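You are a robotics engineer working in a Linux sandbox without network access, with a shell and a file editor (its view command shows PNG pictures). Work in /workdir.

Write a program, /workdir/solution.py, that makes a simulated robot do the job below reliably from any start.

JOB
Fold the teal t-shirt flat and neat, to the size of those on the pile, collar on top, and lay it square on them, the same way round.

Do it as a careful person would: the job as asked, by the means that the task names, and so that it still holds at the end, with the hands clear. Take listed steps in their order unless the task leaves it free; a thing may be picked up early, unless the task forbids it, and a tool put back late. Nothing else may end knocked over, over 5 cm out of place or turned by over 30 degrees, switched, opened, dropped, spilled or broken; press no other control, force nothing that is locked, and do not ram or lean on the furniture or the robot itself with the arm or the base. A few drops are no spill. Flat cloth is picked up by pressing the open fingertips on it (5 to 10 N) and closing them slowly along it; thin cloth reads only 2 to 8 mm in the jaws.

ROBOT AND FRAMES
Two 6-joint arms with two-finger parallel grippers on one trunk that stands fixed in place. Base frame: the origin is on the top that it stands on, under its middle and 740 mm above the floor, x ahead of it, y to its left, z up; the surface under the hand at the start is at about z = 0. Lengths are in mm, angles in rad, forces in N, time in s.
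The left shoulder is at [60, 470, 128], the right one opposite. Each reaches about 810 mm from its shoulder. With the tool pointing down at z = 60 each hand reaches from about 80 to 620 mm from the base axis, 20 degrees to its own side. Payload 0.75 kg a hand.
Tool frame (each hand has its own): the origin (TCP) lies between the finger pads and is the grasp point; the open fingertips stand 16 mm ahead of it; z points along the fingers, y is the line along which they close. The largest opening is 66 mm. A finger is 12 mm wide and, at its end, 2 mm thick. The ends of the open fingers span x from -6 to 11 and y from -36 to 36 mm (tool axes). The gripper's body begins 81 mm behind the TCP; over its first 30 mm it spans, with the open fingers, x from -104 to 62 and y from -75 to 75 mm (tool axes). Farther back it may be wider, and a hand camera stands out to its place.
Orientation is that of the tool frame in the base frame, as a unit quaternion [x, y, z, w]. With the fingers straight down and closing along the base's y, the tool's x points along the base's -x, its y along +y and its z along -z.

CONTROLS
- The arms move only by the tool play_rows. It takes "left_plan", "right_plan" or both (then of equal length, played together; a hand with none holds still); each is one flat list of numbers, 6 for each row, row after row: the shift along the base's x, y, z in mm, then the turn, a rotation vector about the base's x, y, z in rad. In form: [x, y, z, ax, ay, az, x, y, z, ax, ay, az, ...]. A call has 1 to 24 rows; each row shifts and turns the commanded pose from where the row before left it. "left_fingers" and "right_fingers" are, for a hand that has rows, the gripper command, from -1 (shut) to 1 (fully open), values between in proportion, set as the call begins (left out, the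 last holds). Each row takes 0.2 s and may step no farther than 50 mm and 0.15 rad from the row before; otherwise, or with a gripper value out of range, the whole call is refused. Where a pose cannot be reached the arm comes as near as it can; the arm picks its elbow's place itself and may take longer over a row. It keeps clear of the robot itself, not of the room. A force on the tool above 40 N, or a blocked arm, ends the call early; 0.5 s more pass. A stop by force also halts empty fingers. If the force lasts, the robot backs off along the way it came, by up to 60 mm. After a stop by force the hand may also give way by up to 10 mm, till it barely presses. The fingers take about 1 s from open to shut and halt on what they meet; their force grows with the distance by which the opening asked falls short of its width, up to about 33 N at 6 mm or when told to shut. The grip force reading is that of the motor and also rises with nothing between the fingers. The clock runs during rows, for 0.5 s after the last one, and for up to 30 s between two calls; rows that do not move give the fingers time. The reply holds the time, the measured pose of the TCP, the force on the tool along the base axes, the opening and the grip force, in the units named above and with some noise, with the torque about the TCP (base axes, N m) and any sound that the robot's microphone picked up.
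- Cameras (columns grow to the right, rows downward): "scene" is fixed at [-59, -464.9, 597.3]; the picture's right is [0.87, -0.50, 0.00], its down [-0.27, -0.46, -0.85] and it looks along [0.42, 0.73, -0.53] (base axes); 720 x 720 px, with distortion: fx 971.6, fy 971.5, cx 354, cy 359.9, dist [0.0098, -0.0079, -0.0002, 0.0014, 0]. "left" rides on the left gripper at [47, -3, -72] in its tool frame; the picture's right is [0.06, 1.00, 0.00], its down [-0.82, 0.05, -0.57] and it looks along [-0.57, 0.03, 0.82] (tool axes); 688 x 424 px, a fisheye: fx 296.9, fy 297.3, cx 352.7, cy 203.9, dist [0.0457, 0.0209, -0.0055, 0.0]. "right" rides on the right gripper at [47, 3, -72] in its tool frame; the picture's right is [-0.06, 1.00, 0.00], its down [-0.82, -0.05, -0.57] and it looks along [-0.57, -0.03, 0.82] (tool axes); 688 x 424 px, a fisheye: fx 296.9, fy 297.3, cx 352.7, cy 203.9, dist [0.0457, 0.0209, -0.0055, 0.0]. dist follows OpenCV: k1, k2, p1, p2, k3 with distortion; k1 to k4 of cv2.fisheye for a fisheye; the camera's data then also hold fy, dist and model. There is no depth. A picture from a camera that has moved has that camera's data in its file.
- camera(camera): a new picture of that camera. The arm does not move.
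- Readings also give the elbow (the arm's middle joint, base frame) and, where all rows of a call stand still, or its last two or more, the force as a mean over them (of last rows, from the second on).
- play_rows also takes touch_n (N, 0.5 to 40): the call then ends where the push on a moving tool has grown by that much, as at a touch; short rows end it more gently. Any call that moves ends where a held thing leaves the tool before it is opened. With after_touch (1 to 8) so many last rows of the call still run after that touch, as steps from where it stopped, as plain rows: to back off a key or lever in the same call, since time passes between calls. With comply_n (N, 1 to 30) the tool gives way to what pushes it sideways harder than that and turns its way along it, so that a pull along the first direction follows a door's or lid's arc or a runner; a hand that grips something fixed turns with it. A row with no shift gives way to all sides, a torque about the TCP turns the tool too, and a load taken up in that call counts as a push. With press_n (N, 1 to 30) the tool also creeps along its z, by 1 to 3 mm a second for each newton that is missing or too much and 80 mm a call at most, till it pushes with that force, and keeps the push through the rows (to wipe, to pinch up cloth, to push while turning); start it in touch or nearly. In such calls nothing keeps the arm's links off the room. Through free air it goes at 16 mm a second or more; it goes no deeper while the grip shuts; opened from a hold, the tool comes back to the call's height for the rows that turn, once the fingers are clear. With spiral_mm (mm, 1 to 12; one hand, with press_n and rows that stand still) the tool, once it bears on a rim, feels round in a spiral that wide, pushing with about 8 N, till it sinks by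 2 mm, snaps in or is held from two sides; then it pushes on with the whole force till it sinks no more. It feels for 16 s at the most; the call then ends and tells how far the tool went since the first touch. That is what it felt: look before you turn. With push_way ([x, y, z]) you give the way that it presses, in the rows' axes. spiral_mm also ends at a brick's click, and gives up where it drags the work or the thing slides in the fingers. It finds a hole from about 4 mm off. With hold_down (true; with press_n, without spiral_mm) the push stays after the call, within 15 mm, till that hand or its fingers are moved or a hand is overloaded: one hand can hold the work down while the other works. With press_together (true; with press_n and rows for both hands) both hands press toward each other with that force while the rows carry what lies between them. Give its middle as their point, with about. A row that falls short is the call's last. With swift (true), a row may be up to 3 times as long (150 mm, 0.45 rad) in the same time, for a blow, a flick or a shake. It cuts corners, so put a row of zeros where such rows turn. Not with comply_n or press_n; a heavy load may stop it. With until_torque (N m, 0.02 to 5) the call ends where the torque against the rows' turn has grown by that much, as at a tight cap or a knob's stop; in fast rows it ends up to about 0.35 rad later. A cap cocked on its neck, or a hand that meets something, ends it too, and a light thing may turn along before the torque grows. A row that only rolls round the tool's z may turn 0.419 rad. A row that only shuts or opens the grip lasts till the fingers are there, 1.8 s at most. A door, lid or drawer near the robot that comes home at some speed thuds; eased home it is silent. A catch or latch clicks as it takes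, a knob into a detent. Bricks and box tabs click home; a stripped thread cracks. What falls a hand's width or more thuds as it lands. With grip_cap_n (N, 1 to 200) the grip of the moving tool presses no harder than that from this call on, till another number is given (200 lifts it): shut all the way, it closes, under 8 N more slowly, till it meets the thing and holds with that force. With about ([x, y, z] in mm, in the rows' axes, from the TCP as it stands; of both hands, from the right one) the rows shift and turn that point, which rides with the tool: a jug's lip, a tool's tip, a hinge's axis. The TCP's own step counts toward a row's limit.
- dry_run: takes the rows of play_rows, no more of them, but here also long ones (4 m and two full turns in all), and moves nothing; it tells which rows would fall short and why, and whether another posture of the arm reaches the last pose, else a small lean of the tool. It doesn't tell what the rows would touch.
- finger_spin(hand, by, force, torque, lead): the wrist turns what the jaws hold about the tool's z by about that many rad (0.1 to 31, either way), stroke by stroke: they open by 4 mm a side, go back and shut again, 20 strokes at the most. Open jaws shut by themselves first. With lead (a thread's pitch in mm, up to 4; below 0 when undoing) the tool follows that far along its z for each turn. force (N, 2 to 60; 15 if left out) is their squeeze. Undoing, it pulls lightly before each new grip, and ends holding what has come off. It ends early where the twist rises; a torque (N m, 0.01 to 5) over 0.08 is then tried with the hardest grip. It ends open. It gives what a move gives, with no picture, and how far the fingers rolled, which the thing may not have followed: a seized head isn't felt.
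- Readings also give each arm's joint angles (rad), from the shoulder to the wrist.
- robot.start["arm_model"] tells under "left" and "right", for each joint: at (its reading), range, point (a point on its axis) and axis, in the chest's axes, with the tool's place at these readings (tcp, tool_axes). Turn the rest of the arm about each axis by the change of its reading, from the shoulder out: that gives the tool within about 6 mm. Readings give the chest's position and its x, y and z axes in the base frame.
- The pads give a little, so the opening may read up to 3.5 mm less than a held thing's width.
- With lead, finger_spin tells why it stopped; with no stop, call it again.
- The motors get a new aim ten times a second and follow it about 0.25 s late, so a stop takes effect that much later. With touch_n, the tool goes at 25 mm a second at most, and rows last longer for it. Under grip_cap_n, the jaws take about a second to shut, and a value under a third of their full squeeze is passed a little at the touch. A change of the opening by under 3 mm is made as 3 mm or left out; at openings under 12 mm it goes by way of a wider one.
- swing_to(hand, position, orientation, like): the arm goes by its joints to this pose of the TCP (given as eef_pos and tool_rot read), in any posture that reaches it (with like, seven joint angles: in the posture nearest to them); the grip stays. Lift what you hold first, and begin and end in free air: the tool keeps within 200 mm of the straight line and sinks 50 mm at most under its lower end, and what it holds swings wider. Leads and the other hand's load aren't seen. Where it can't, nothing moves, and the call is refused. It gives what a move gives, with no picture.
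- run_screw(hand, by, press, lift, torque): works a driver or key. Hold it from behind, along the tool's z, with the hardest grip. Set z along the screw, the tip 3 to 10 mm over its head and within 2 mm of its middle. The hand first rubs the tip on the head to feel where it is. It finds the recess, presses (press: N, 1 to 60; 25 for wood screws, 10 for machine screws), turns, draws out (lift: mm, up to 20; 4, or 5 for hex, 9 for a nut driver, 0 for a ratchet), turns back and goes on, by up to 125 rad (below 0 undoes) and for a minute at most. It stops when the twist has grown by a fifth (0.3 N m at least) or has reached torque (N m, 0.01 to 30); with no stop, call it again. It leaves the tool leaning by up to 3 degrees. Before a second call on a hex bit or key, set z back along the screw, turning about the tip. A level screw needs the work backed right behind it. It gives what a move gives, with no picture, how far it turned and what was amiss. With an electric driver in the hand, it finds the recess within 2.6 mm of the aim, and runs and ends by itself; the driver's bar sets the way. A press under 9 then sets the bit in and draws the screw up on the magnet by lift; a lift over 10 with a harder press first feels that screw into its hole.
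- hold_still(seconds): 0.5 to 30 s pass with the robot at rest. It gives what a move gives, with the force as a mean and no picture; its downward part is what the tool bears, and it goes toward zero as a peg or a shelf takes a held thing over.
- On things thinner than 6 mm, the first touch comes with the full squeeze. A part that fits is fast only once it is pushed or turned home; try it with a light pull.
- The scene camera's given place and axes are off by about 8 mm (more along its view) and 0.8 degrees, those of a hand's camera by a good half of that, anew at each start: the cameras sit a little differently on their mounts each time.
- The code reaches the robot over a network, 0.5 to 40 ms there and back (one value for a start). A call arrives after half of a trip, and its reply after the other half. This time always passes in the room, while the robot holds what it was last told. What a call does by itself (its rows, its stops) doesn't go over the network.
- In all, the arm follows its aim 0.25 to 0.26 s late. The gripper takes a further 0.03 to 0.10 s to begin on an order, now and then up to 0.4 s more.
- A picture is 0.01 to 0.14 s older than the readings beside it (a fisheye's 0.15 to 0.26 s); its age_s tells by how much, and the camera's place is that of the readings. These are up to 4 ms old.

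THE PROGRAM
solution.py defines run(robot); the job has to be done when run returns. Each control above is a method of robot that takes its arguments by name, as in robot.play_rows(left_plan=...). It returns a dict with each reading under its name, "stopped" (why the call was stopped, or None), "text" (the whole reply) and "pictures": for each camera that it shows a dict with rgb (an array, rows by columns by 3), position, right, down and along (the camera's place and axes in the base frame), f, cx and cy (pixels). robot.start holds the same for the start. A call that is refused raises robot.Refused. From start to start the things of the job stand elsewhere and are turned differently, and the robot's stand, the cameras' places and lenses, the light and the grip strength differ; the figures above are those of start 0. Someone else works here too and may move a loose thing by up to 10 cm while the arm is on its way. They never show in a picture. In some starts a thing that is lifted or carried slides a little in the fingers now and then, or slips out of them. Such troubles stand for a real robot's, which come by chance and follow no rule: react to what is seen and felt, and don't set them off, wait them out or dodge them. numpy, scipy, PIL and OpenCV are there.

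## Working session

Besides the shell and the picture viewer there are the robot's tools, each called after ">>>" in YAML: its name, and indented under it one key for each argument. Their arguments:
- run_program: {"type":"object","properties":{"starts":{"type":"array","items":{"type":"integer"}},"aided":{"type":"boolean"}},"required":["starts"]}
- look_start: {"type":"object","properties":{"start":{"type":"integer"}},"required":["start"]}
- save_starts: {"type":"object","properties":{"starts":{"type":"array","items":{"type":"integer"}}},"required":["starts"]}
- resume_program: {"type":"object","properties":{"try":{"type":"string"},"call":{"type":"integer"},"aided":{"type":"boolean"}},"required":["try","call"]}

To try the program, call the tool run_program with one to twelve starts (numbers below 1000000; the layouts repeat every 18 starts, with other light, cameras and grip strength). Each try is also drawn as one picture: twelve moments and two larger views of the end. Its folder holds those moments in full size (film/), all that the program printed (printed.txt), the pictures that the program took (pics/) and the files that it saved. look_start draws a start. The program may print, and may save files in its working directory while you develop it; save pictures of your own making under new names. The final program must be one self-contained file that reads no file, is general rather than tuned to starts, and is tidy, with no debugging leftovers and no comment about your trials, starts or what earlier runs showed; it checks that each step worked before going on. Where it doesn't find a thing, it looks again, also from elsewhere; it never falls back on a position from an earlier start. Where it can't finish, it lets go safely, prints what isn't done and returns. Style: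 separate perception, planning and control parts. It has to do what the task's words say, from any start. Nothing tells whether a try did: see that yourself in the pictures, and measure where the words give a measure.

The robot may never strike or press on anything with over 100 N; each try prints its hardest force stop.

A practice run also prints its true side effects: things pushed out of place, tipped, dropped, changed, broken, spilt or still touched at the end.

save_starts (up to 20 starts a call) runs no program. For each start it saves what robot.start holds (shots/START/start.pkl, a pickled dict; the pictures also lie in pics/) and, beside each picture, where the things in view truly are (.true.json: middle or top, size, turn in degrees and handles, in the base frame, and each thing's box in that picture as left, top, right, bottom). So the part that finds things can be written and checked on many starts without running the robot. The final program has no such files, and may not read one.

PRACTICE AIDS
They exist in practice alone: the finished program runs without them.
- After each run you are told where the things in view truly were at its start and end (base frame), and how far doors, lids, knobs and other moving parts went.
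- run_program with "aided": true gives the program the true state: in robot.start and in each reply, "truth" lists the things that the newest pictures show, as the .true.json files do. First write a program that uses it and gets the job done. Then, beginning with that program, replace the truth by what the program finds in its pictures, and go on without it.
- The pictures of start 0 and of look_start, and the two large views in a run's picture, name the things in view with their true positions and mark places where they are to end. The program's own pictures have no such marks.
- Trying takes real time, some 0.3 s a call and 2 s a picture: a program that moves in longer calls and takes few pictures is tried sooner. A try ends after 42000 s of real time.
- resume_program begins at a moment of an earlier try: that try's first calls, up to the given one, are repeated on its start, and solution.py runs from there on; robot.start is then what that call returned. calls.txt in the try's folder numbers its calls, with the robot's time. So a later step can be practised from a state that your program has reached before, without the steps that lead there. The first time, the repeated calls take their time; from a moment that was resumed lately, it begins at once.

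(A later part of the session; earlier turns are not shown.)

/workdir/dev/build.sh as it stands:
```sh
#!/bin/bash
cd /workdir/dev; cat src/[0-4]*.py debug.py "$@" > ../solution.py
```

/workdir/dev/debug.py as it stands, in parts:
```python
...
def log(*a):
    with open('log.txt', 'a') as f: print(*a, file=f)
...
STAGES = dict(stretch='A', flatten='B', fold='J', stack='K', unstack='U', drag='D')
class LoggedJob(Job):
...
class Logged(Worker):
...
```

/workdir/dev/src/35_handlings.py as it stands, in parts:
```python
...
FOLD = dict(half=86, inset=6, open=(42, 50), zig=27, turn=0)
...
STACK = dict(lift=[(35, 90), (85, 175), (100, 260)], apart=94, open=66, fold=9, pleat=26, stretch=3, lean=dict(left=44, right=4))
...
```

```bash
cd /workdir/dev && cat fake2.py t35.py t37.py t25.py; ls /workdir/runs | tail -14; ls /workdir/runs/014_start* | head -60
```

```text
# rendered kinematic stand-in: python3 fake2.py START [stages]; shirt drawings follow the releases
import pickle, json, numpy as np, sys, os, importlib.util, cv2, math, shutil, time
from scipy.spatial.transform import Rotation as Rot
exec(open('/workdir/dev/lib0.py').read())
TEAL=(62,145,138)
def assets():
    f='/workdir/tmp/assets.pkl'
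    if os.path.exists(f): return pickle.load(open(f,'rb'))
    def rect(s,name,z,c,ang):
        files,v,*_=pickle.load(open(f'/workdir/runs/006_start{s}/ba.pkl','rb')); k=[j for j,f in enumerate(files) if f.endswith(name+'.pkl')][0]
        pic=pickle.load(open(f'/workdir/runs/006_start{s}/c_{name}.pkl','rb'))['pic']; R=Rot.from_rotvec(v[k,:3],degrees=True)
        pic=dict(pic,position=pic['position']+v[k,3:],**{a:R.apply(pic[a]) for a in ('right','down','along')})
        A,B=np.meshgrid(np.arange(-200,200.),np.arange(-200,200.),indexing='ij'); t=math.radians(ang)
        P=np.stack([c[0]+A*math.cos(t)-B*math.sin(t),c[1]+A*math.sin(t)+B*math.cos(t),A*0+z],-1); uv=project(pic,P).astype(np.float32)
        im=cv2.remap(pic['rgb'],uv[...,0],uv[...,1],1); g=im.astype(float); m=((g[...,1]-g[...,0])/(g[...,1]+g[...,0]+15)>.2)
        from scipy import ndimage
        m=ndimage.binary_fill_holes(ndimage.binary_closing(m,iterations=2)); l,_=ndimage.label(m); return im,l==l[200,200]
    pile=rect(5,'right_11',49,(214,-157),37.5); m=np.zeros((400,400),np.uint8)
    cv2.fillPoly(m,[np.array([(200+b,200+a) for a,b in [(-107,-85),(-107,85),(85,90),(107,52),(97,0),(107,-52),(85,-90)]])],1)
    im=pile[0].copy(); im[~pile[1]]=np.median(im[pile[1]],0)
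    a=dict(pile=(im,m>0),heap=rect(5,'left_00',10,(225,177),48)); pickle.dump(a,open(f,'wb')); return a
AS=assets()
def drawing(poly,chest=None):
    im=np.zeros((800,800,3),np.uint8); im[:]=np.median(AS['pile'][0][AS['pile'][1]],0); m=np.zeros((800,800),np.uint8)
    if chest is not None: o=int(chest)+200; im[o+100:o+300,300:500]=AS['pile'][0][100:300,100:300]
    cv2.fillPoly(m,[np.array([(400+b,400+a) for a,b in poly],np.int32)],1); return im,m>0
def sym(half): return half+[(a,-b) for a,b in half[::-1]]
FLAT=sym([(200,0),(210,52),(175,125),(95,240),(15,200),(45,155),(-210,155)])
STRIP=sym([(200,0),(210,52),(190,90),(-210,90)])
SHAPES=dict(A=drawing(sym([(150,225),(100,225),(95,155),(-150,155)])),flat=drawing(FLAT,103),back=drawing(FLAT),strip=drawing(STRIP,103),backstrip=drawing(STRIP),
    side=drawing([(200,0),(210,52),(175,125),(95,240),(15,200),(45,155),(-210,155),(-210,-90),(190,-90),(210,-52)]),
    side2=drawing([(a,-b) for a,b in [(200,0),(210,52),(175,125),(95,240),(15,200),(45,155),(-210,155),(-210,-90),(190,-90),(210,-52)]]),
    packet=AS['pile'],backpacket=drawing(sym([(97,0),(107,52),(85,90),(-107,90)])),heap=AS['heap'])
class Fake:
    class Refused(Exception): pass
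    def __init__(s, n, script):
        s.start=pickle.load(open(f'/workdir/shots/{n}/start.pkl','rb')); th={}
        for c in ['scene','left','right']:
            for t in json.load(open(f'/workdir/shots/{n}/pics/000_{c}.true.json'))['things']: th[(t['name'],tuple(t['centre']))]=t
        s.start['truth']=s.truth=list(th.values()); s.st=dict(s.start); s.script=list(script); s.log=[]
        t=[t for t in s.truth if 'own_corners' in t][0]; c=np.array(t['own_corners']); d=c[3]-c[2]
        s.shirt=('heap',t['centre'][:2],math.degrees(math.atan2(d[1],d[0]))-90,4)
        p=max([t for t in s.truth if 'folded' in t['name']],key=lambda t:t['top_z']); c=np.array(p['corners'])[:,:2]; c=c[np.argsort(c[:,0])]; d=c[2]+c[3]-c[0]-c[1]
        s.pile=('pile',p['centre'][:2],math.degrees(math.atan2(d[1],d[0])),56)
        s.cam={}; s.shut=False; rng=np.random.default_rng(0)
        s.table=np.clip(np.array([190,180,160])+cv2.GaussianBlur(rng.normal(0,40,(900,900)),(0,0),3)[...,None],0,255).astype(np.uint8); s.table[(WALL+400)//2:]=(100,112,130)
        for h in HANDS:
            p=s.start['pictures'][h]; R=Rot.from_quat(s.st[h+'_tool_rot']); r,c=np.indices((424,688)); x=(c-p['cx'])/p['f']; y=(r-p['cy'])/p['fy']; rr=np.hypot(x,y)+1e-9
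            T=np.linspace(0,1.5,500); th=np.interp(rr,T*np.polyval(np.r_[p['dist'][::-1],1],T**2),T)
            ray=np.stack([np.sin(th)*x/rr,np.sin(th)*y/rr,np.cos(th)],-1); ax=R.inv().apply(np.array([p[k] for k in ('right','down','along')]))
            m=(np.hypot(c-352,r-204)>345).astype(np.uint8)
            for o in (-1,1):
                uv=project(p,np.array(s.st[h+'_eef_pos'])+R.apply([6,33.5*o,16])); cv2.fillPoly(m,[(np.array([[0,0],[-4,28],[55,300],[400,300],[400,60],[145,56]])*[o,1]+uv).astype(np.int32)],1)
            s.cam[h]=(R.inv().apply(p['position']-np.array(s.st[h+'_eef_pos'])),ax,ray@ax,m>0,p)
    def tips(s): return {h:np.array(s.st[h+'_eef_pos'])+Rot.from_quat(s.st[h+'_tool_rot']).apply([0,0,16]) for h in HANDS}
    def play_rows(s, **k):
        s.st=dict(s.st); n=0; hs=[h for h in HANDS if h+'_plan' in k]
        for h in HANDS:
            if h in hs:
                r=np.reshape(k[h+'_plan'],(-1,6)); n=len(r); assert 0<n<=24
                assert np.linalg.norm(r[:,:3],axis=1).max()<=50 and np.linalg.norm(r[:,3:],axis=1).max()<=.15, (np.linalg.norm(r[:,:3],axis=1).max(), np.linalg.norm(r[:,3:],axis=1).max())
                R=Rot.from_quat(s.st[h+'_tool_rot']); p=np.array(s.st[h+'_eef_pos'])
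                for v in r:
                    R=Rot.from_rotvec(v[3:])*R; p=p+v[:3]; q=ik(h,p,R)
                    if h=='right' and -470+305.9*math.sin(q[1])*math.sin(q[0])<-500: s.st['elbow reach']=f'{p.round()} {-470+305.9*math.sin(q[1])*math.sin(q[0]):.0f}'
                    if q[6]>603 or q[4]>2.2 or abs(q[5])>3.05: s.st[h+' hand out of reach']=f'{p.round()} {q.round(2)}'
                if 'press_n' in k: p[2]=1-R.apply([0,0,16])[2]
                s.st[h+'_eef_pos']=list(p); s.st[h+'_tool_rot']=list(R.as_quat())
                if h+'_fingers' in k: assert abs(k[h+'_fingers'])<=1; s.st[h+'_finger_gap']=max(6,33*(k[h+'_fingers']+1))
            else: assert h+'_fingers' not in k
        shut=any(s.st[h+'_finger_gap']<7 for h in HANDS)
        if s.shut and not shut and s.script: s.shirt=s.script.pop(0)(s,s.tips())
        s.shut=shut; s.st['t']=round(s.st['t']+.2*n+.5,1); out=s.st; s.st={k:v for k,v in s.st.items() if 'reach' not in k}
        return out
    def hold_still(s,seconds): return s.st
    def camera(s, camera):
        if camera=='scene': return dict(pictures=s.start['pictures'],truth=s.truth)
        off,ax,ray,mask,p=s.cam[camera]; R=Rot.from_quat(s.st[camera+'_tool_rot']); pos=np.array(s.st[camera+'_eef_pos'])+R.apply(off); d=ray@R.as_matrix().T
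        hit=lambda z:(pos[:2]+d[...,:2]*((z-pos[2])/np.minimum(d[...,2:],-1e-3))).clip(-5e3,5e3).astype(np.float32)
        P=hit(0); im=cv2.remap(s.table,(P[...,1]+900)/2,(P[...,0]+400)/2,1,borderMode=cv2.BORDER_REPLICATE)
        for name,c,ang,z in sorted((s.shirt,s.pile),key=lambda t:t[3]):
            tex,m=AS['pile'] if name=='pile' else SHAPES[name]; t=math.radians(ang); P=hit(z)-np.float32(c); o=len(tex)//2
            a=np.float32(P[...,0]*math.cos(t)+P[...,1]*math.sin(t)+o); b=np.float32(-P[...,0]*math.sin(t)+P[...,1]*math.cos(t)+o)
            w=cv2.remap(m.astype(np.float32),b,a,1)[...,None]; im=(im*(1-w)+w*cv2.remap(tex,b,a,1)).astype(np.uint8)
        im[mask]=45; A=R.apply(ax)
        return dict(pictures={camera:dict(p,rgb=im,position=pos,right=A[0],down=A[1],along=A[2])},truth=s.truth)
WALL=int(os.environ.get('WALL',580))
mid=lambda t:(t['left'][:2]+t['right'][:2])/2
SCRIPT=[lambda s,t:('A',mid(t)-[110,0],0,4),lambda s,t:('flat',mid(t)+205*dirn(t),ang(t),4),
  lambda s,t:('strip',mid(t)-88*dirn(t)+10*np.array([-dirn(t)[1],dirn(t)[0]]),ang(t)+90,4),lambda s,t:('packet',mid(t)+94*dirn(t),ang(t),75)]
ang=lambda t:math.degrees(math.atan2(*(t['left']-t['right'])[1::-1]))-90
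dirn=lambda t:np.array([math.cos(math.radians(ang(t))),math.sin(math.radians(ang(t)))])
if __name__=='__main__':
    if os.path.exists('/workdir/dev/script.py'): exec(open('/workdir/dev/script.py').read())
    for n in sys.argv[1:]:
        d=f'/workdir/tmp/fake{n}'; shutil.rmtree(d,ignore_errors=True); os.makedirs(d); os.chdir(d)
        spec=importlib.util.spec_from_file_location('sol','/workdir/solution.py'); m=importlib.util.module_from_spec(spec); sys.modules['sol']=m; spec.loader.exec_module(m)
        f=Fake(n,SCRIPT); t=time.time(); m.run(f); print(n,'t',f.st['t'],'cpu',round(time.time()-t))
# first strips of a run
exec(open('/workdir/dev/core.py').read())
ims=[]
for D in sorted(glob.glob(f'/workdir/runs/{sys.argv[1]}_start*')):
    fs=sorted(glob.glob(D+'/*K_survey.pkl'))
    if not fs: continue
    for f in fs[:int(sys.argv[2]) if sys.argv[2:] else 1]:
        d=rec(f); m=survey_map(d); s=Shirt.on(m); p=d['room'].pile; c=find_chest(m,p); v=[l.strip()[8:] for l in open(D+'/log.txt') if l.startswith('variant')][:1]
        txt=f"{D[-6:]} {v} h{own(d)['top_z']-d['room'].table:.0f}" if own(d) else D[-6:]
        if c:
            a,b=c.local(s.points).T
            print(txt, 'len',[round(np.ptp(a[abs(b-l)<6])) if (abs(b-l)<6).any() else 0 for l in (-65,0,65)], f'err {strip_error(s,c,p):.0f}', str([s.sides(c,p.length/2-a).round().astype(int).tolist() for a in (50,130,220,300,390)]).replace(', ',','))
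        else: print(txt,'no chest')
        ims.append(show(survey_map(d,Chart.around(Frame(s.points.mean(0),0.),500,330,1.25)),[],False,txt.replace("'",'')))
montage(ims,'/workdir/tmp/m.jpg',7 if len(ims)>12 else 6,230)
# survey sequence: t37.py RUN first count starts
exec(open('/workdir/dev/core.py').read())
ims=[]; i0,n=int(sys.argv[2]),int(sys.argv[3])
for s in sys.argv[4:]:
    D=f'/workdir/runs/{sys.argv[1]}_start{s}'; fs=sorted(glob.glob(D+'/[0-9]*.pkl')); seq=[(a,b) for a,b in zip(fs,fs[1:]+['']) if 'survey' in a][i0:i0+n]
    for f,g in seq:
        d=rec(f); k=fs.index(f); pts=[(rec(x)['data'][2].centre,c) for x,c in zip(fs[k+1:k+3],((0,0,255),(255,0,0))) if 'aim' in x]
        im=show(survey_map(d,Chart.around(Frame(np.array([330.,100]),0.),600,620,2.5)),[],False,f"{s} {os.path.basename(f)[:3]} {os.path.basename(g)[4:5] if 'aim' in g else '-'}")
        for p,c in pts: cv2.circle(im,(int(124-(p[1]-100)/2.5),int(120-(p[0]-330)/2.5)),4,c,2)
        ims.append(im)
    ims+=[ims[-1]*0]*(n-len(seq))
montage(ims,'/workdir/tmp/m.jpg',min(n,8),215)
exec(open('/workdir/dev/core.py').read())
run=sys.argv[1]; ims=[]
for s in sys.argv[2:] or sorted([f.split('start')[1] for f in glob.glob(f'/workdir/runs/{run}_start*')],key=int):
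    im=cv2.imread(sorted(glob.glob(f'/workdir/runs/{run}_start{s}/film/*.png'))[-1]); m=blob(ndimage.binary_opening(tealness(im[...,::-1])>.22,iterations=3)); r,c=np.argwhere(m).mean(0).astype(int)
    im=cv2.copyMakeBorder(im,200,200,200,200,0)[r+80:r+320,c+70:c+330]; im=cv2.resize(im,None,fx=1.8,fy=1.8,interpolation=cv2.INTER_CUBIC); cv2.putText(im,s,(4,20),0,.7,(0,0,255),2); ims.append(im)
montage(ims,'/workdir/tmp/m.jpg',4 if len(ims)>6 else 3,400)
013_start810171
013_start947895
014_start144020
014_start309294
014_start319722
014_start337807
014_start361303
014_start639808
014_start744519
014_start787191
014_start846801
014_start883937
014_start885191
014_start908886
/workdir/runs/014_start144020:
001__first.pkl
002__pile.pkl
003_A_survey.pkl
004_A_aim.pkl
005_A_aim.pkl
006_B_survey.pkl
007_B_aim.pkl
008_B_aim.pkl
009_J_survey.pkl
010_J_aim.pkl
011_J_aim.pkl
012_K_pile.pkl
013_K_survey.pkl
014_A_aim.pkl
015_A_aim.pkl
016_B_survey.pkl
017_B_aim.pkl
018_B_aim.pkl
019_J_survey.pkl
020_B_aim.pkl
021_B_aim.pkl
022_J_survey.pkl
023_A_aim.pkl
024_A_aim.pkl
025_B_survey.pkl
026_B_aim.pkl
027_B_aim.pkl
028_J_survey.pkl
029_A_aim.pkl
030_A_aim.pkl
031_B_survey.pkl
032_B_aim.pkl
033_B_aim.pkl
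034_J_survey.pkl
035_A_aim.pkl
036_A_aim.pkl
037_B_survey.pkl
038_B_aim.pkl
039_B_aim.pkl
040_J_survey.pkl
041_A_aim.pkl
042_A_aim.pkl
043_B_survey.pkl
044_B_aim.pkl
045_B_aim.pkl
046_J_survey.pkl
047_A_aim.pkl
048_A_aim.pkl
049_B_survey.pkl
050_B_aim.pkl
051_B_aim.pkl
052_J_survey.pkl
053_B_aim.pkl
054_B_aim.pkl
055_J_survey.pkl
056_B_aim.pkl
057_B_aim.pkl
058_J_survey.pkl
059_B_aim.pkl
```

```bash
cd /workdir/dev && cat > e15.py <<'EOF'

MOST_STEPS = 10
def run(robot):
    W = Logged(robot); W.scenes = 'K3'
    k = int(robot.start['pictures']['scene']['rgb'].astype(int).sum()) % 2
    STACK.update(apart=(92, 102)[k])
    log('variant', FOLD['half'], STACK['apart'])
    job = LoggedJob(W); job.run()
    print(STACK['apart'], ''.join(STAGES[d] for d in job.done))
EOF
./build.sh e15.py && time python3 fake2.py 3 && grep -E 'plan|error|!!' ../tmp/fake3/log.txt | cut -c1-200; python3 - <<'EOF'
import random
random.seed(15)
want=[0,1,2,3,4,8,9,10,13,14,16,17]
print([random.randrange(1000,55000)*18+l for l in want])
EOF
```

```text
Done.
92 ABJK
3 t 192.5 cpu 38
A plan t=25.6 w=13 stretch cost 101 end [array([480., 275.,  35.]), array([ 480., -175.,   35.])]
B plan t=65.4 w=20 flatten cost 590 end [array([ 97., 218.,  10.]), array([ 84., -81.,  10.])]
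    strip_error 150.0
J plan t=104.3 w=28 fold cost 740 end [array([512.,  46.,  16.]), array([119.,  12.,  16.])]
    strip_error 4.0
K plan t=152.4 w=36 stack cost 701 end [array([  99., -179.,   75.]), array([  59., -269.,   75.])]
    stacking_error 17.0
[264510, 31735, 632972, 886197, 60664, 204398, 299871, 37918, 82831, 967478, 821752, 191717]
real	0m39.327s
user	0m35.993s
sys	0m4.614s
```

>>> run_program:
  starts: [264510,31735,632972,886197,60664,204398,299871,37918,82831,967478,821752,191717]
  aided: false

```text
start 264510: the program ran to its end; ended at 267 s after 130 calls; force stops 0; side effects: none; picture: runs/015_start264510/film.png
truly, at the start (base frame, mm): teal t-shirt middle [312.0, 22.0, 24.0], its own corners (two of the hem, then the upper outer ends) [[281.0, 36.0, 1.0], [272.0, 12.0, 1.0], [329.0, -67.0, 1.0], [214.0, 90.0, 1.0]], the middle of its top edge [322.0, 68.0, 1.0], 25% lying open; folded teal t-shirt middle [137.0, -228.0, 49.0]; folded teal t-shirt middle [143.0, -226.0, 29.0]; folded teal t-shirt middle [135.0, -223.0, 9.0]; lint roller middle [503.0, 507.0, 25.0], turned -78.0 degrees
truly, at the end (base frame, mm): teal t-shirt middle [122.0, -231.0, 70.0], its own corners (two of the hem, then the upper outer ends) [[185.0, -253.0, 60.0], [169.0, -257.0, 72.0], [178.0, -165.0, 70.0], [182.0, -233.0, 66.0]], the middle of its top edge [237.0, -146.0, 58.0], 27% lying open; folded teal t-shirt middle [133.0, -230.0, 45.0]; folded teal t-shirt middle [142.0, -227.0, 26.0]; folded teal t-shirt middle [135.0, -223.0, 8.0]; lint roller middle [503.0, 507.0, 25.0], turned -78.0 degrees; sticky notes middle [565.0, -501.0, 5.0], turned -95.0 degrees
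Not done: the shirt is on the pile, but was not seen to be neat.
92 ABJK

start 31735: the program ran to its end; ended at 239 s after 121 calls; force stops 0; side effects: none; picture: runs/015_start31735/film.png
truly, at the start (base frame, mm): teal t-shirt middle [338.0, 93.0, 20.0], its own corners (two of the hem, then the upper outer ends) [[315.0, 118.0, -3.0], [298.0, 100.0, -3.0], [320.0, 5.0, -4.0], [275.0, 194.0, -4.0]], the middle of its top edge [366.0, 132.0, -3.0], 25% lying open; folded teal t-shirt middle [158.0, -179.0, 44.0]; folded teal t-shirt middle [164.0, -180.0, 24.0]; folded teal t-shirt middle [157.0, -175.0, 5.0]; lint roller middle [554.0, 510.0, 21.0], turned -86.0 degrees
truly, at the end (base frame, mm): teal t-shirt middle [145.0, -172.0, 69.0], its own corners (two of the hem, then the upper outer ends) [[241.0, -114.0, 60.0], [234.0, -210.0, 60.0], [159.0, -112.0, 81.0], [175.0, -173.0, 60.0]], the middle of its top edge [251.0, -163.0, 56.0], 25% lying open; folded teal t-shirt middle [154.0, -180.0, 41.0]; folded teal t-shirt middle [162.0, -180.0, 23.0]; folded teal t-shirt middle [156.0, -175.0, 4.0]; sticky notes middle [489.0, -498.0, 0.0], turned -103.0 degrees; lint roller middle [554.0, 510.0, 21.0], turned -86.0 degrees
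Done.
102 ABJK

start 632972: the program ran to its end; ended at 245 s after 121 calls; force stops 0; side effects: none; picture: runs/015_start632972/film.png
truly, at the start (base frame, mm): teal t-shirt middle [220.0, 99.0, 19.0], its own corners (two of the hem, then the upper outer ends) [[187.0, 108.0, -5.0], [182.0, 83.0, -5.0], [250.0, 14.0, -5.0], [113.0, 152.0, -5.0]], the middle of its top edge [223.0, 147.0, -5.0], 25% lying open; folded teal t-shirt middle [119.0, -205.0, 43.0]; folded teal t-shirt middle [125.0, -204.0, 23.0]; folded teal t-shirt middle [117.0, -201.0, 3.0]
truly, at the end (base frame, mm): teal t-shirt middle [106.0, -210.0, 64.0], its own corners (two of the hem, then the upper outer ends) [[184.0, -163.0, 61.0], [204.0, -227.0, 58.0], [127.0, -146.0, 70.0], [165.0, -224.0, 66.0]], the middle of its top edge [210.0, -166.0, 55.0], 26% lying open; folded teal t-shirt middle [116.0, -207.0, 40.0]; folded teal t-shirt middle [124.0, -205.0, 21.0]; folded teal t-shirt middle [117.0, -201.0, 3.0]; lint roller middle [466.0, 535.0, 19.0], turned -76.0 degrees; sticky notes middle [567.0, -470.0, -1.0], turned -93.0 degrees
Done.
92 ABJK

start 886197: the program ran to its end; ended at 244 s after 122 calls; force stops 0; side effects: none; picture: runs/015_start886197/film.png
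truly, at the start (base frame, mm): teal t-shirt middle [220.0, 105.0, 19.0], its own corners (two of the hem, then the upper outer ends) [[186.0, 105.0, -4.0], [188.0, 80.0, -4.0], [274.0, 33.0, -5.0], [102.0, 125.0, -5.0]], the middle of its top edge [209.0, 152.0, -4.0], 25% lying open; folded teal t-shirt middle [153.0, -257.0, 43.0]; folded teal t-shirt middle [159.0, -260.0, 23.0]; folded teal t-shirt middle [155.0, -252.0, 4.0]; lint roller middle [439.0, 562.0, 20.0], turned -75.0 degrees
truly, at the end (base frame, mm): teal t-shirt middle [150.0, -250.0, 66.0], its own corners (two of the hem, then the upper outer ends) [[252.0, -274.0, 62.0], [185.0, -330.0, 71.0], [195.0, -213.0, 76.0], [165.0, -307.0, 63.0]], the middle of its top edge [251.0, -295.0, 62.0], 26% lying open; folded teal t-shirt middle [150.0, -256.0, 39.0]; folded teal t-shirt middle [157.0, -260.0, 21.0]; folded teal t-shirt middle [154.0, -252.0, 3.0]; lint roller middle [439.0, 562.0, 20.0], turned -75.0 degrees; sticky notes middle [560.0, -441.0, -1.0], turned -92.0 degrees
Done.
92 ABJK

start 60664: the program ran to its end; ended at 243 s after 120 calls; force stops 0; side effects: none; picture: runs/015_start60664/film.png
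truly, at the start (base frame, mm): teal t-shirt middle [330.0, 46.0, 23.0], its own corners (two of the hem, then the upper outer ends) [[301.0, 64.0, -1.0], [290.0, 41.0, -1.0], [338.0, -44.0, -1.0], [241.0, 125.0, -1.0]], the middle of its top edge [346.0, 91.0, -1.0], 25% lying open; folded teal t-shirt middle [182.0, -222.0, 47.0]; folded teal t-shirt middle [188.0, -221.0, 27.0]; folded teal t-shirt middle [181.0, -217.0, 7.0]
truly, at the end (base frame, mm): teal t-shirt middle [173.0, -224.0, 70.0], its own corners (two of the hem, then the upper outer ends) [[261.0, -149.0, 69.0], [271.0, -263.0, 62.0], [212.0, -174.0, 81.0], [219.0, -242.0, 75.0]], the middle of its top edge [271.0, -180.0, 66.0], 25% lying open; folded teal t-shirt middle [180.0, -223.0, 43.0]; folded teal t-shirt middle [188.0, -222.0, 25.0]; folded teal t-shirt middle [181.0, -218.0, 7.0]; sticky notes middle [448.0, -517.0, 3.0], turned -108.0 degrees
Done.
92 ABJK

start 204398: the program ran to its end; ended at 240 s after 119 calls; force stops 0; side effects: none; picture: runs/015_start204398/film.png
truly, at the start (base frame, mm): teal t-shirt middle [205.0, 139.0, 19.0], its own corners (two of the hem, then the upper outer ends) [[174.0, 154.0, -4.0], [165.0, 131.0, -4.0], [219.0, 49.0, -5.0], [110.0, 211.0, -5.0]], the middle of its top edge [217.0, 185.0, -4.0], 25% lying open; sticky notes middle [572.0, -338.0, -1.0], turned -88.0 degrees; lint roller middle [379.0, 654.0, 20.0], turned -71.0 degrees; folded teal t-shirt middle [134.0, -185.0, 43.0]; folded teal t-shirt middle [140.0, -185.0, 23.0]; folded teal t-shirt middle [133.0, -180.0, 4.0]
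truly, at the end (base frame, mm): teal t-shirt middle [124.0, -175.0, 67.0], its own corners (two of the hem, then the upper outer ends) [[217.0, -126.0, 65.0], [228.0, -219.0, 62.0], [159.0, -129.0, 85.0], [160.0, -170.0, 59.0]], the middle of its top edge [224.0, -150.0, 56.0], 25% lying open; folded teal t-shirt middle [132.0, -185.0, 40.0]; folded teal t-shirt middle [139.0, -185.0, 22.0]; folded teal t-shirt middle [133.0, -180.0, 3.0]; sticky notes middle [572.0, -338.0, -1.0], turned -88.0 degrees; lint roller middle [379.0, 654.0, 20.0], turned -71.0 degrees
Done.
92 ABJK

start 299871: the program ran to its end; ended at 250 s after 120 calls; force stops 0; side effects: none; picture: runs/015_start299871/film.png
truly, at the start (base frame, mm): teal t-shirt middle [335.0, 42.0, 25.0], its own corners (two of the hem, then the upper outer ends) [[303.0, 54.0, 1.0], [296.0, 30.0, 1.0], [359.0, -45.0, 1.0], [233.0, 103.0, 1.0]], the middle of its top edge [342.0, 89.0, 1.0], 25% lying open; folded teal t-shirt middle [85.0, -235.0, 49.0]; folded teal t-shirt middle [91.0, -238.0, 29.0]; folded teal t-shirt middle [87.0, -231.0, 9.0]
truly, at the end (base frame, mm): teal t-shirt middle [82.0, -237.0, 69.0], its own corners (two of the hem, then the upper outer ends) [[178.0, -251.0, 71.0], [150.0, -331.0, 63.0], [118.0, -189.0, 78.0], [134.0, -215.0, 68.0]], the middle of its top edge [187.0, -281.0, 61.0], 26% lying open; folded teal t-shirt middle [81.0, -235.0, 46.0]; folded teal t-shirt middle [89.0, -238.0, 27.0]; folded teal t-shirt middle [86.0, -231.0, 9.0]; sticky notes middle [442.0, -509.0, 5.0], turned -108.0 degrees; lint roller middle [595.0, 490.0, 25.0], turned -91.0 degrees
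Done.
92 ABJK

start 37918: the program ran to its end; ended at 252 s after 120 calls; force stops 0; side effects: none; picture: runs/015_start37918/film.png
truly, at the start (base frame, mm): teal t-shirt middle [285.0, 159.0, 17.0], its own corners (two of the hem, then the upper outer ends) [[251.0, 159.0, -6.0], [254.0, 133.0, -6.0], [340.0, 87.0, -6.0], [168.0, 179.0, -7.0]], the middle of its top edge [274.0, 206.0, -6.0], 25% lying open; sticky notes middle [565.0, -406.0, -3.0], turned -93.0 degrees; lint roller middle [452.0, 598.0, 18.0], turned -76.0 degrees; folded teal t-shirt middle [142.0, -214.0, 41.0]; folded teal t-shirt middle [148.0, -212.0, 22.0]; folded teal t-shirt middle [140.0, -210.0, 2.0]
truly, at the end (base frame, mm): teal t-shirt middle [125.0, -214.0, 62.0], its own corners (two of the hem, then the upper outer ends) [[188.0, -129.0, 59.0], [240.0, -215.0, 57.0], [129.0, -160.0, 76.0], [186.0, -250.0, 64.0]], the middle of its top edge [225.0, -157.0, 54.0], 26% lying open; folded teal t-shirt middle [139.0, -215.0, 38.0]; folded teal t-shirt middle [147.0, -213.0, 19.0]; folded teal t-shirt middle [140.0, -210.0, 1.0]; lint roller middle [452.0, 598.0, 18.0], turned -76.0 degrees; sticky notes middle [565.0, -406.0, -3.0], turned -93.0 degrees
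Done.
92 ABJK

start 82831: the program ran to its end; ended at 234 s after 118 calls; force stops 0; side effects: none; picture: runs/015_start82831/film.png
truly, at the start (base frame, mm): teal t-shirt middle [286.0, -5.0, 24.0], its own corners (two of the hem, then the upper outer ends) [[261.0, 18.0, 1.0], [245.0, -2.0, 1.0], [275.0, -95.0, 0.0], [215.0, 89.0, 0.0]], the middle of its top edge [310.0, 36.0, 1.0], 25% lying open; folded teal t-shirt middle [135.0, -244.0, 48.0]; folded teal t-shirt middle [141.0, -246.0, 28.0]; folded teal t-shirt middle [136.0, -239.0, 9.0]; lint roller middle [591.0, 396.0, 25.0], turned -93.0 degrees
truly, at the end (base frame, mm): teal t-shirt middle [133.0, -245.0, 69.0], its own corners (two of the hem, then the upper outer ends) [[222.0, -237.0, 72.0], [187.0, -298.0, 73.0], [193.0, -234.0, 78.0], [156.0, -296.0, 67.0]], the middle of its top edge [239.0, -268.0, 61.0], 26% lying open; folded teal t-shirt middle [132.0, -244.0, 45.0]; folded teal t-shirt middle [139.0, -246.0, 26.0]; folded teal t-shirt middle [135.0, -239.0, 8.0]; lint roller middle [591.0, 396.0, 25.0], turned -93.0 degrees; sticky notes middle [393.0, -594.0, 4.0], turned -110.0 degrees
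Done.
102 ABJK

start 967478: the program ran to its end; ended at 242 s after 120 calls; force stops 0; side effects: none; picture: runs/015_start967478/film.png
truly, at the start (base frame, mm): teal t-shirt middle [317.0, 104.0, 15.0], its own corners (two of the hem, then the upper outer ends) [[284.0, 115.0, -8.0], [278.0, 90.0, -8.0], [343.0, 17.0, -8.0], [213.0, 162.0, -9.0]], the middle of its top edge [322.0, 151.0, -8.0], 25% lying open; folded teal t-shirt middle [186.0, -223.0, 39.0]; folded teal t-shirt middle [192.0, -222.0, 20.0]; folded teal t-shirt middle [185.0, -218.0, 0.0]
truly, at the end (base frame, mm): teal t-shirt middle [183.0, -225.0, 61.0], its own corners (two of the hem, then the upper outer ends) [[265.0, -191.0, 55.0], [270.0, -302.0, 53.0], [223.0, -176.0, 78.0], [233.0, -264.0, 68.0]], the middle of its top edge [294.0, -200.0, 52.0], 25% lying open; folded teal t-shirt middle [184.0, -223.0, 37.0]; folded teal t-shirt middle [191.0, -223.0, 18.0]; folded teal t-shirt middle [185.0, -218.0, 0.0]; sticky notes middle [520.0, -452.0, -5.0], turned -100.0 degrees; lint roller middle [533.0, 557.0, 16.0], turned -83.0 degrees
Done.
92 ABJK

start 821752: the program ran to its end; ended at 240 s after 118 calls; force stops 0; side effects: none; picture: runs/015_start821752/film.png
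truly, at the start (base frame, mm): teal t-shirt middle [266.0, 68.0, 23.0], its own corners (two of the hem, then the upper outer ends) [[236.0, 85.0, -1.0], [225.0, 62.0, -1.0], [275.0, -22.0, -1.0], [175.0, 145.0, -1.0]], the middle of its top edge [280.0, 113.0, -1.0], 25% lying open; folded teal t-shirt middle [154.0, -261.0, 47.0]; folded teal t-shirt middle [160.0, -263.0, 27.0]; folded teal t-shirt middle [154.0, -257.0, 7.0]; lint roller middle [551.0, 468.0, 24.0], turned -86.0 degrees
truly, at the end (base frame, mm): teal t-shirt middle [150.0, -256.0, 68.0], its own corners (two of the hem, then the upper outer ends) [[272.0, -194.0, 61.0], [215.0, -340.0, 63.0], [212.0, -242.0, 66.0], [179.0, -283.0, 63.0]], the middle of its top edge [262.0, -268.0, 59.0], 29% lying open; folded teal t-shirt middle [152.0, -261.0, 44.0]; folded teal t-shirt middle [159.0, -263.0, 25.0]; folded teal t-shirt middle [154.0, -257.0, 7.0]; sticky notes middle [487.0, -540.0, 3.0], turned -103.0 degrees
Done.
92 ABJK

start 191717: the program ran to its end; ended at 267 s after 131 calls; force stops 0; side effects: none; picture: runs/015_start191717/film.png
truly, at the start (base frame, mm): teal t-shirt middle [322.0, 146.0, 19.0], its own corners (two of the hem, then the upper outer ends) [[301.0, 173.0, -4.0], [282.0, 156.0, -4.0], [295.0, 59.0, -4.0], [267.0, 252.0, -4.0]], the middle of its top edge [352.0, 182.0, -4.0], 25% lying open; folded teal t-shirt middle [192.0, -158.0, 44.0]; folded teal t-shirt middle [198.0, -157.0, 24.0]; folded teal t-shirt middle [190.0, -154.0, 4.0]; lint roller middle [526.0, 564.0, 20.0], turned -85.0 degrees
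truly, at the end (base frame, mm): teal t-shirt middle [184.0, -155.0, 68.0], its own corners (two of the hem, then the upper outer ends) [[277.0, -116.0, 61.0], [248.0, -198.0, 60.0], [231.0, -112.0, 75.0], [232.0, -169.0, 72.0]], the middle of its top edge [310.0, -99.0, 57.0], 26% lying open; folded teal t-shirt middle [191.0, -159.0, 41.0]; folded teal t-shirt middle [197.0, -158.0, 22.0]; folded teal t-shirt middle [190.0, -154.0, 4.0]; sticky notes middle [475.0, -445.0, 0.0], turned -102.0 degrees; lint roller middle [526.0, 564.0, 20.0], turned -85.0 degrees
Done.
92 ABJK
```

```bash
cd /workdir/dev
python3 t27.py 015; cp ../tmp/m.jpg ../tmp/m1.jpg; python3 t35.py 015; cp ../tmp/m.jpg ../tmp/m2.jpg; python3 t25.py 015
```

```text
31735 L1 h[23 36 47] sd 8.2 print [ 5 -2] 2 err 13
37918 L10 h[18 28 38] sd 6.4 print [0 8] 6 err 20
60664 L4 h[23 38 48] sd 8.0 print [3 4] 3 err 12
82831 L13 h[17 32 40] sd 6.7 print [10 -1] 0 err 17
191717 L17 h[23 35 46] sd 7.1 print [7 3] 5 err 19
204398 L8 h[23 36 52] sd 9.5 print [0 7] 4 err 18
264510 L0 h[17 32 44] sd 8.2 print [ 8 13] 10 err 32
299871 L9 h[16 29 38] sd 8.7 print [  9 -12] -1 err 18
632972 L2 h[20 32 40] sd 5.9 print [6 1] 2 err 9
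821752 L16 h[15 29 45] sd 8.3 print [8 3] 0 err 15
886197 L3 h[20 38 46] sd 8.4 print [5 5] 2 err 14
967478 L14 h[20 32 42] sd 7.1 print [11 -3] 0 err 18
191717 len [428, 436, 431] err 22 [[78,77],[88,77],[94,74],[91,77],[72,80]]
204398 len [433, 426, 449] err 15 [[84,75],[92,78],[95,75],[100,73],[99,74]]
264510 len [425, 434, 390] err 14 [[77,87],[84,84],[82,78],[75,82],[63,77]]
299871 len [435, 424, 433] err 16 [[87,75],[93,77],[99,74],[95,71],[89,74]]
t31735 len [432, 425, 440] err 14 [[91,72],[95,74],[99,76],[97,75],[95,75]]
t37918 len [438, 430, 435] err 11 [[76,83],[82,85],[87,80],[87,77],[85,76]]
t60664 len [426, 425, 426] err 13 [[79,81],[82,84],[88,78],[89,75],[90,77]]
632972 len [438, 427, 437] err 9 [[82,77],[84,82],[86,81],[85,81],[85,79]]
821752 len [429, 427, 444] err 16 [[81,85],[90,87],[95,84],[94,80],[94,78]]
t82831 len [428, 423, 431] err 10 [[76,86],[80,87],[82,85],[83,82],[77,83]]
886197 len [435, 430, 439] err 15 [[75,83],[82,86],[85,84],[84,83],[84,78]]
967478 len [427, 427, 436] err 12 [[78,78],[85,82],[89,78],[88,76],[86,77]]
```

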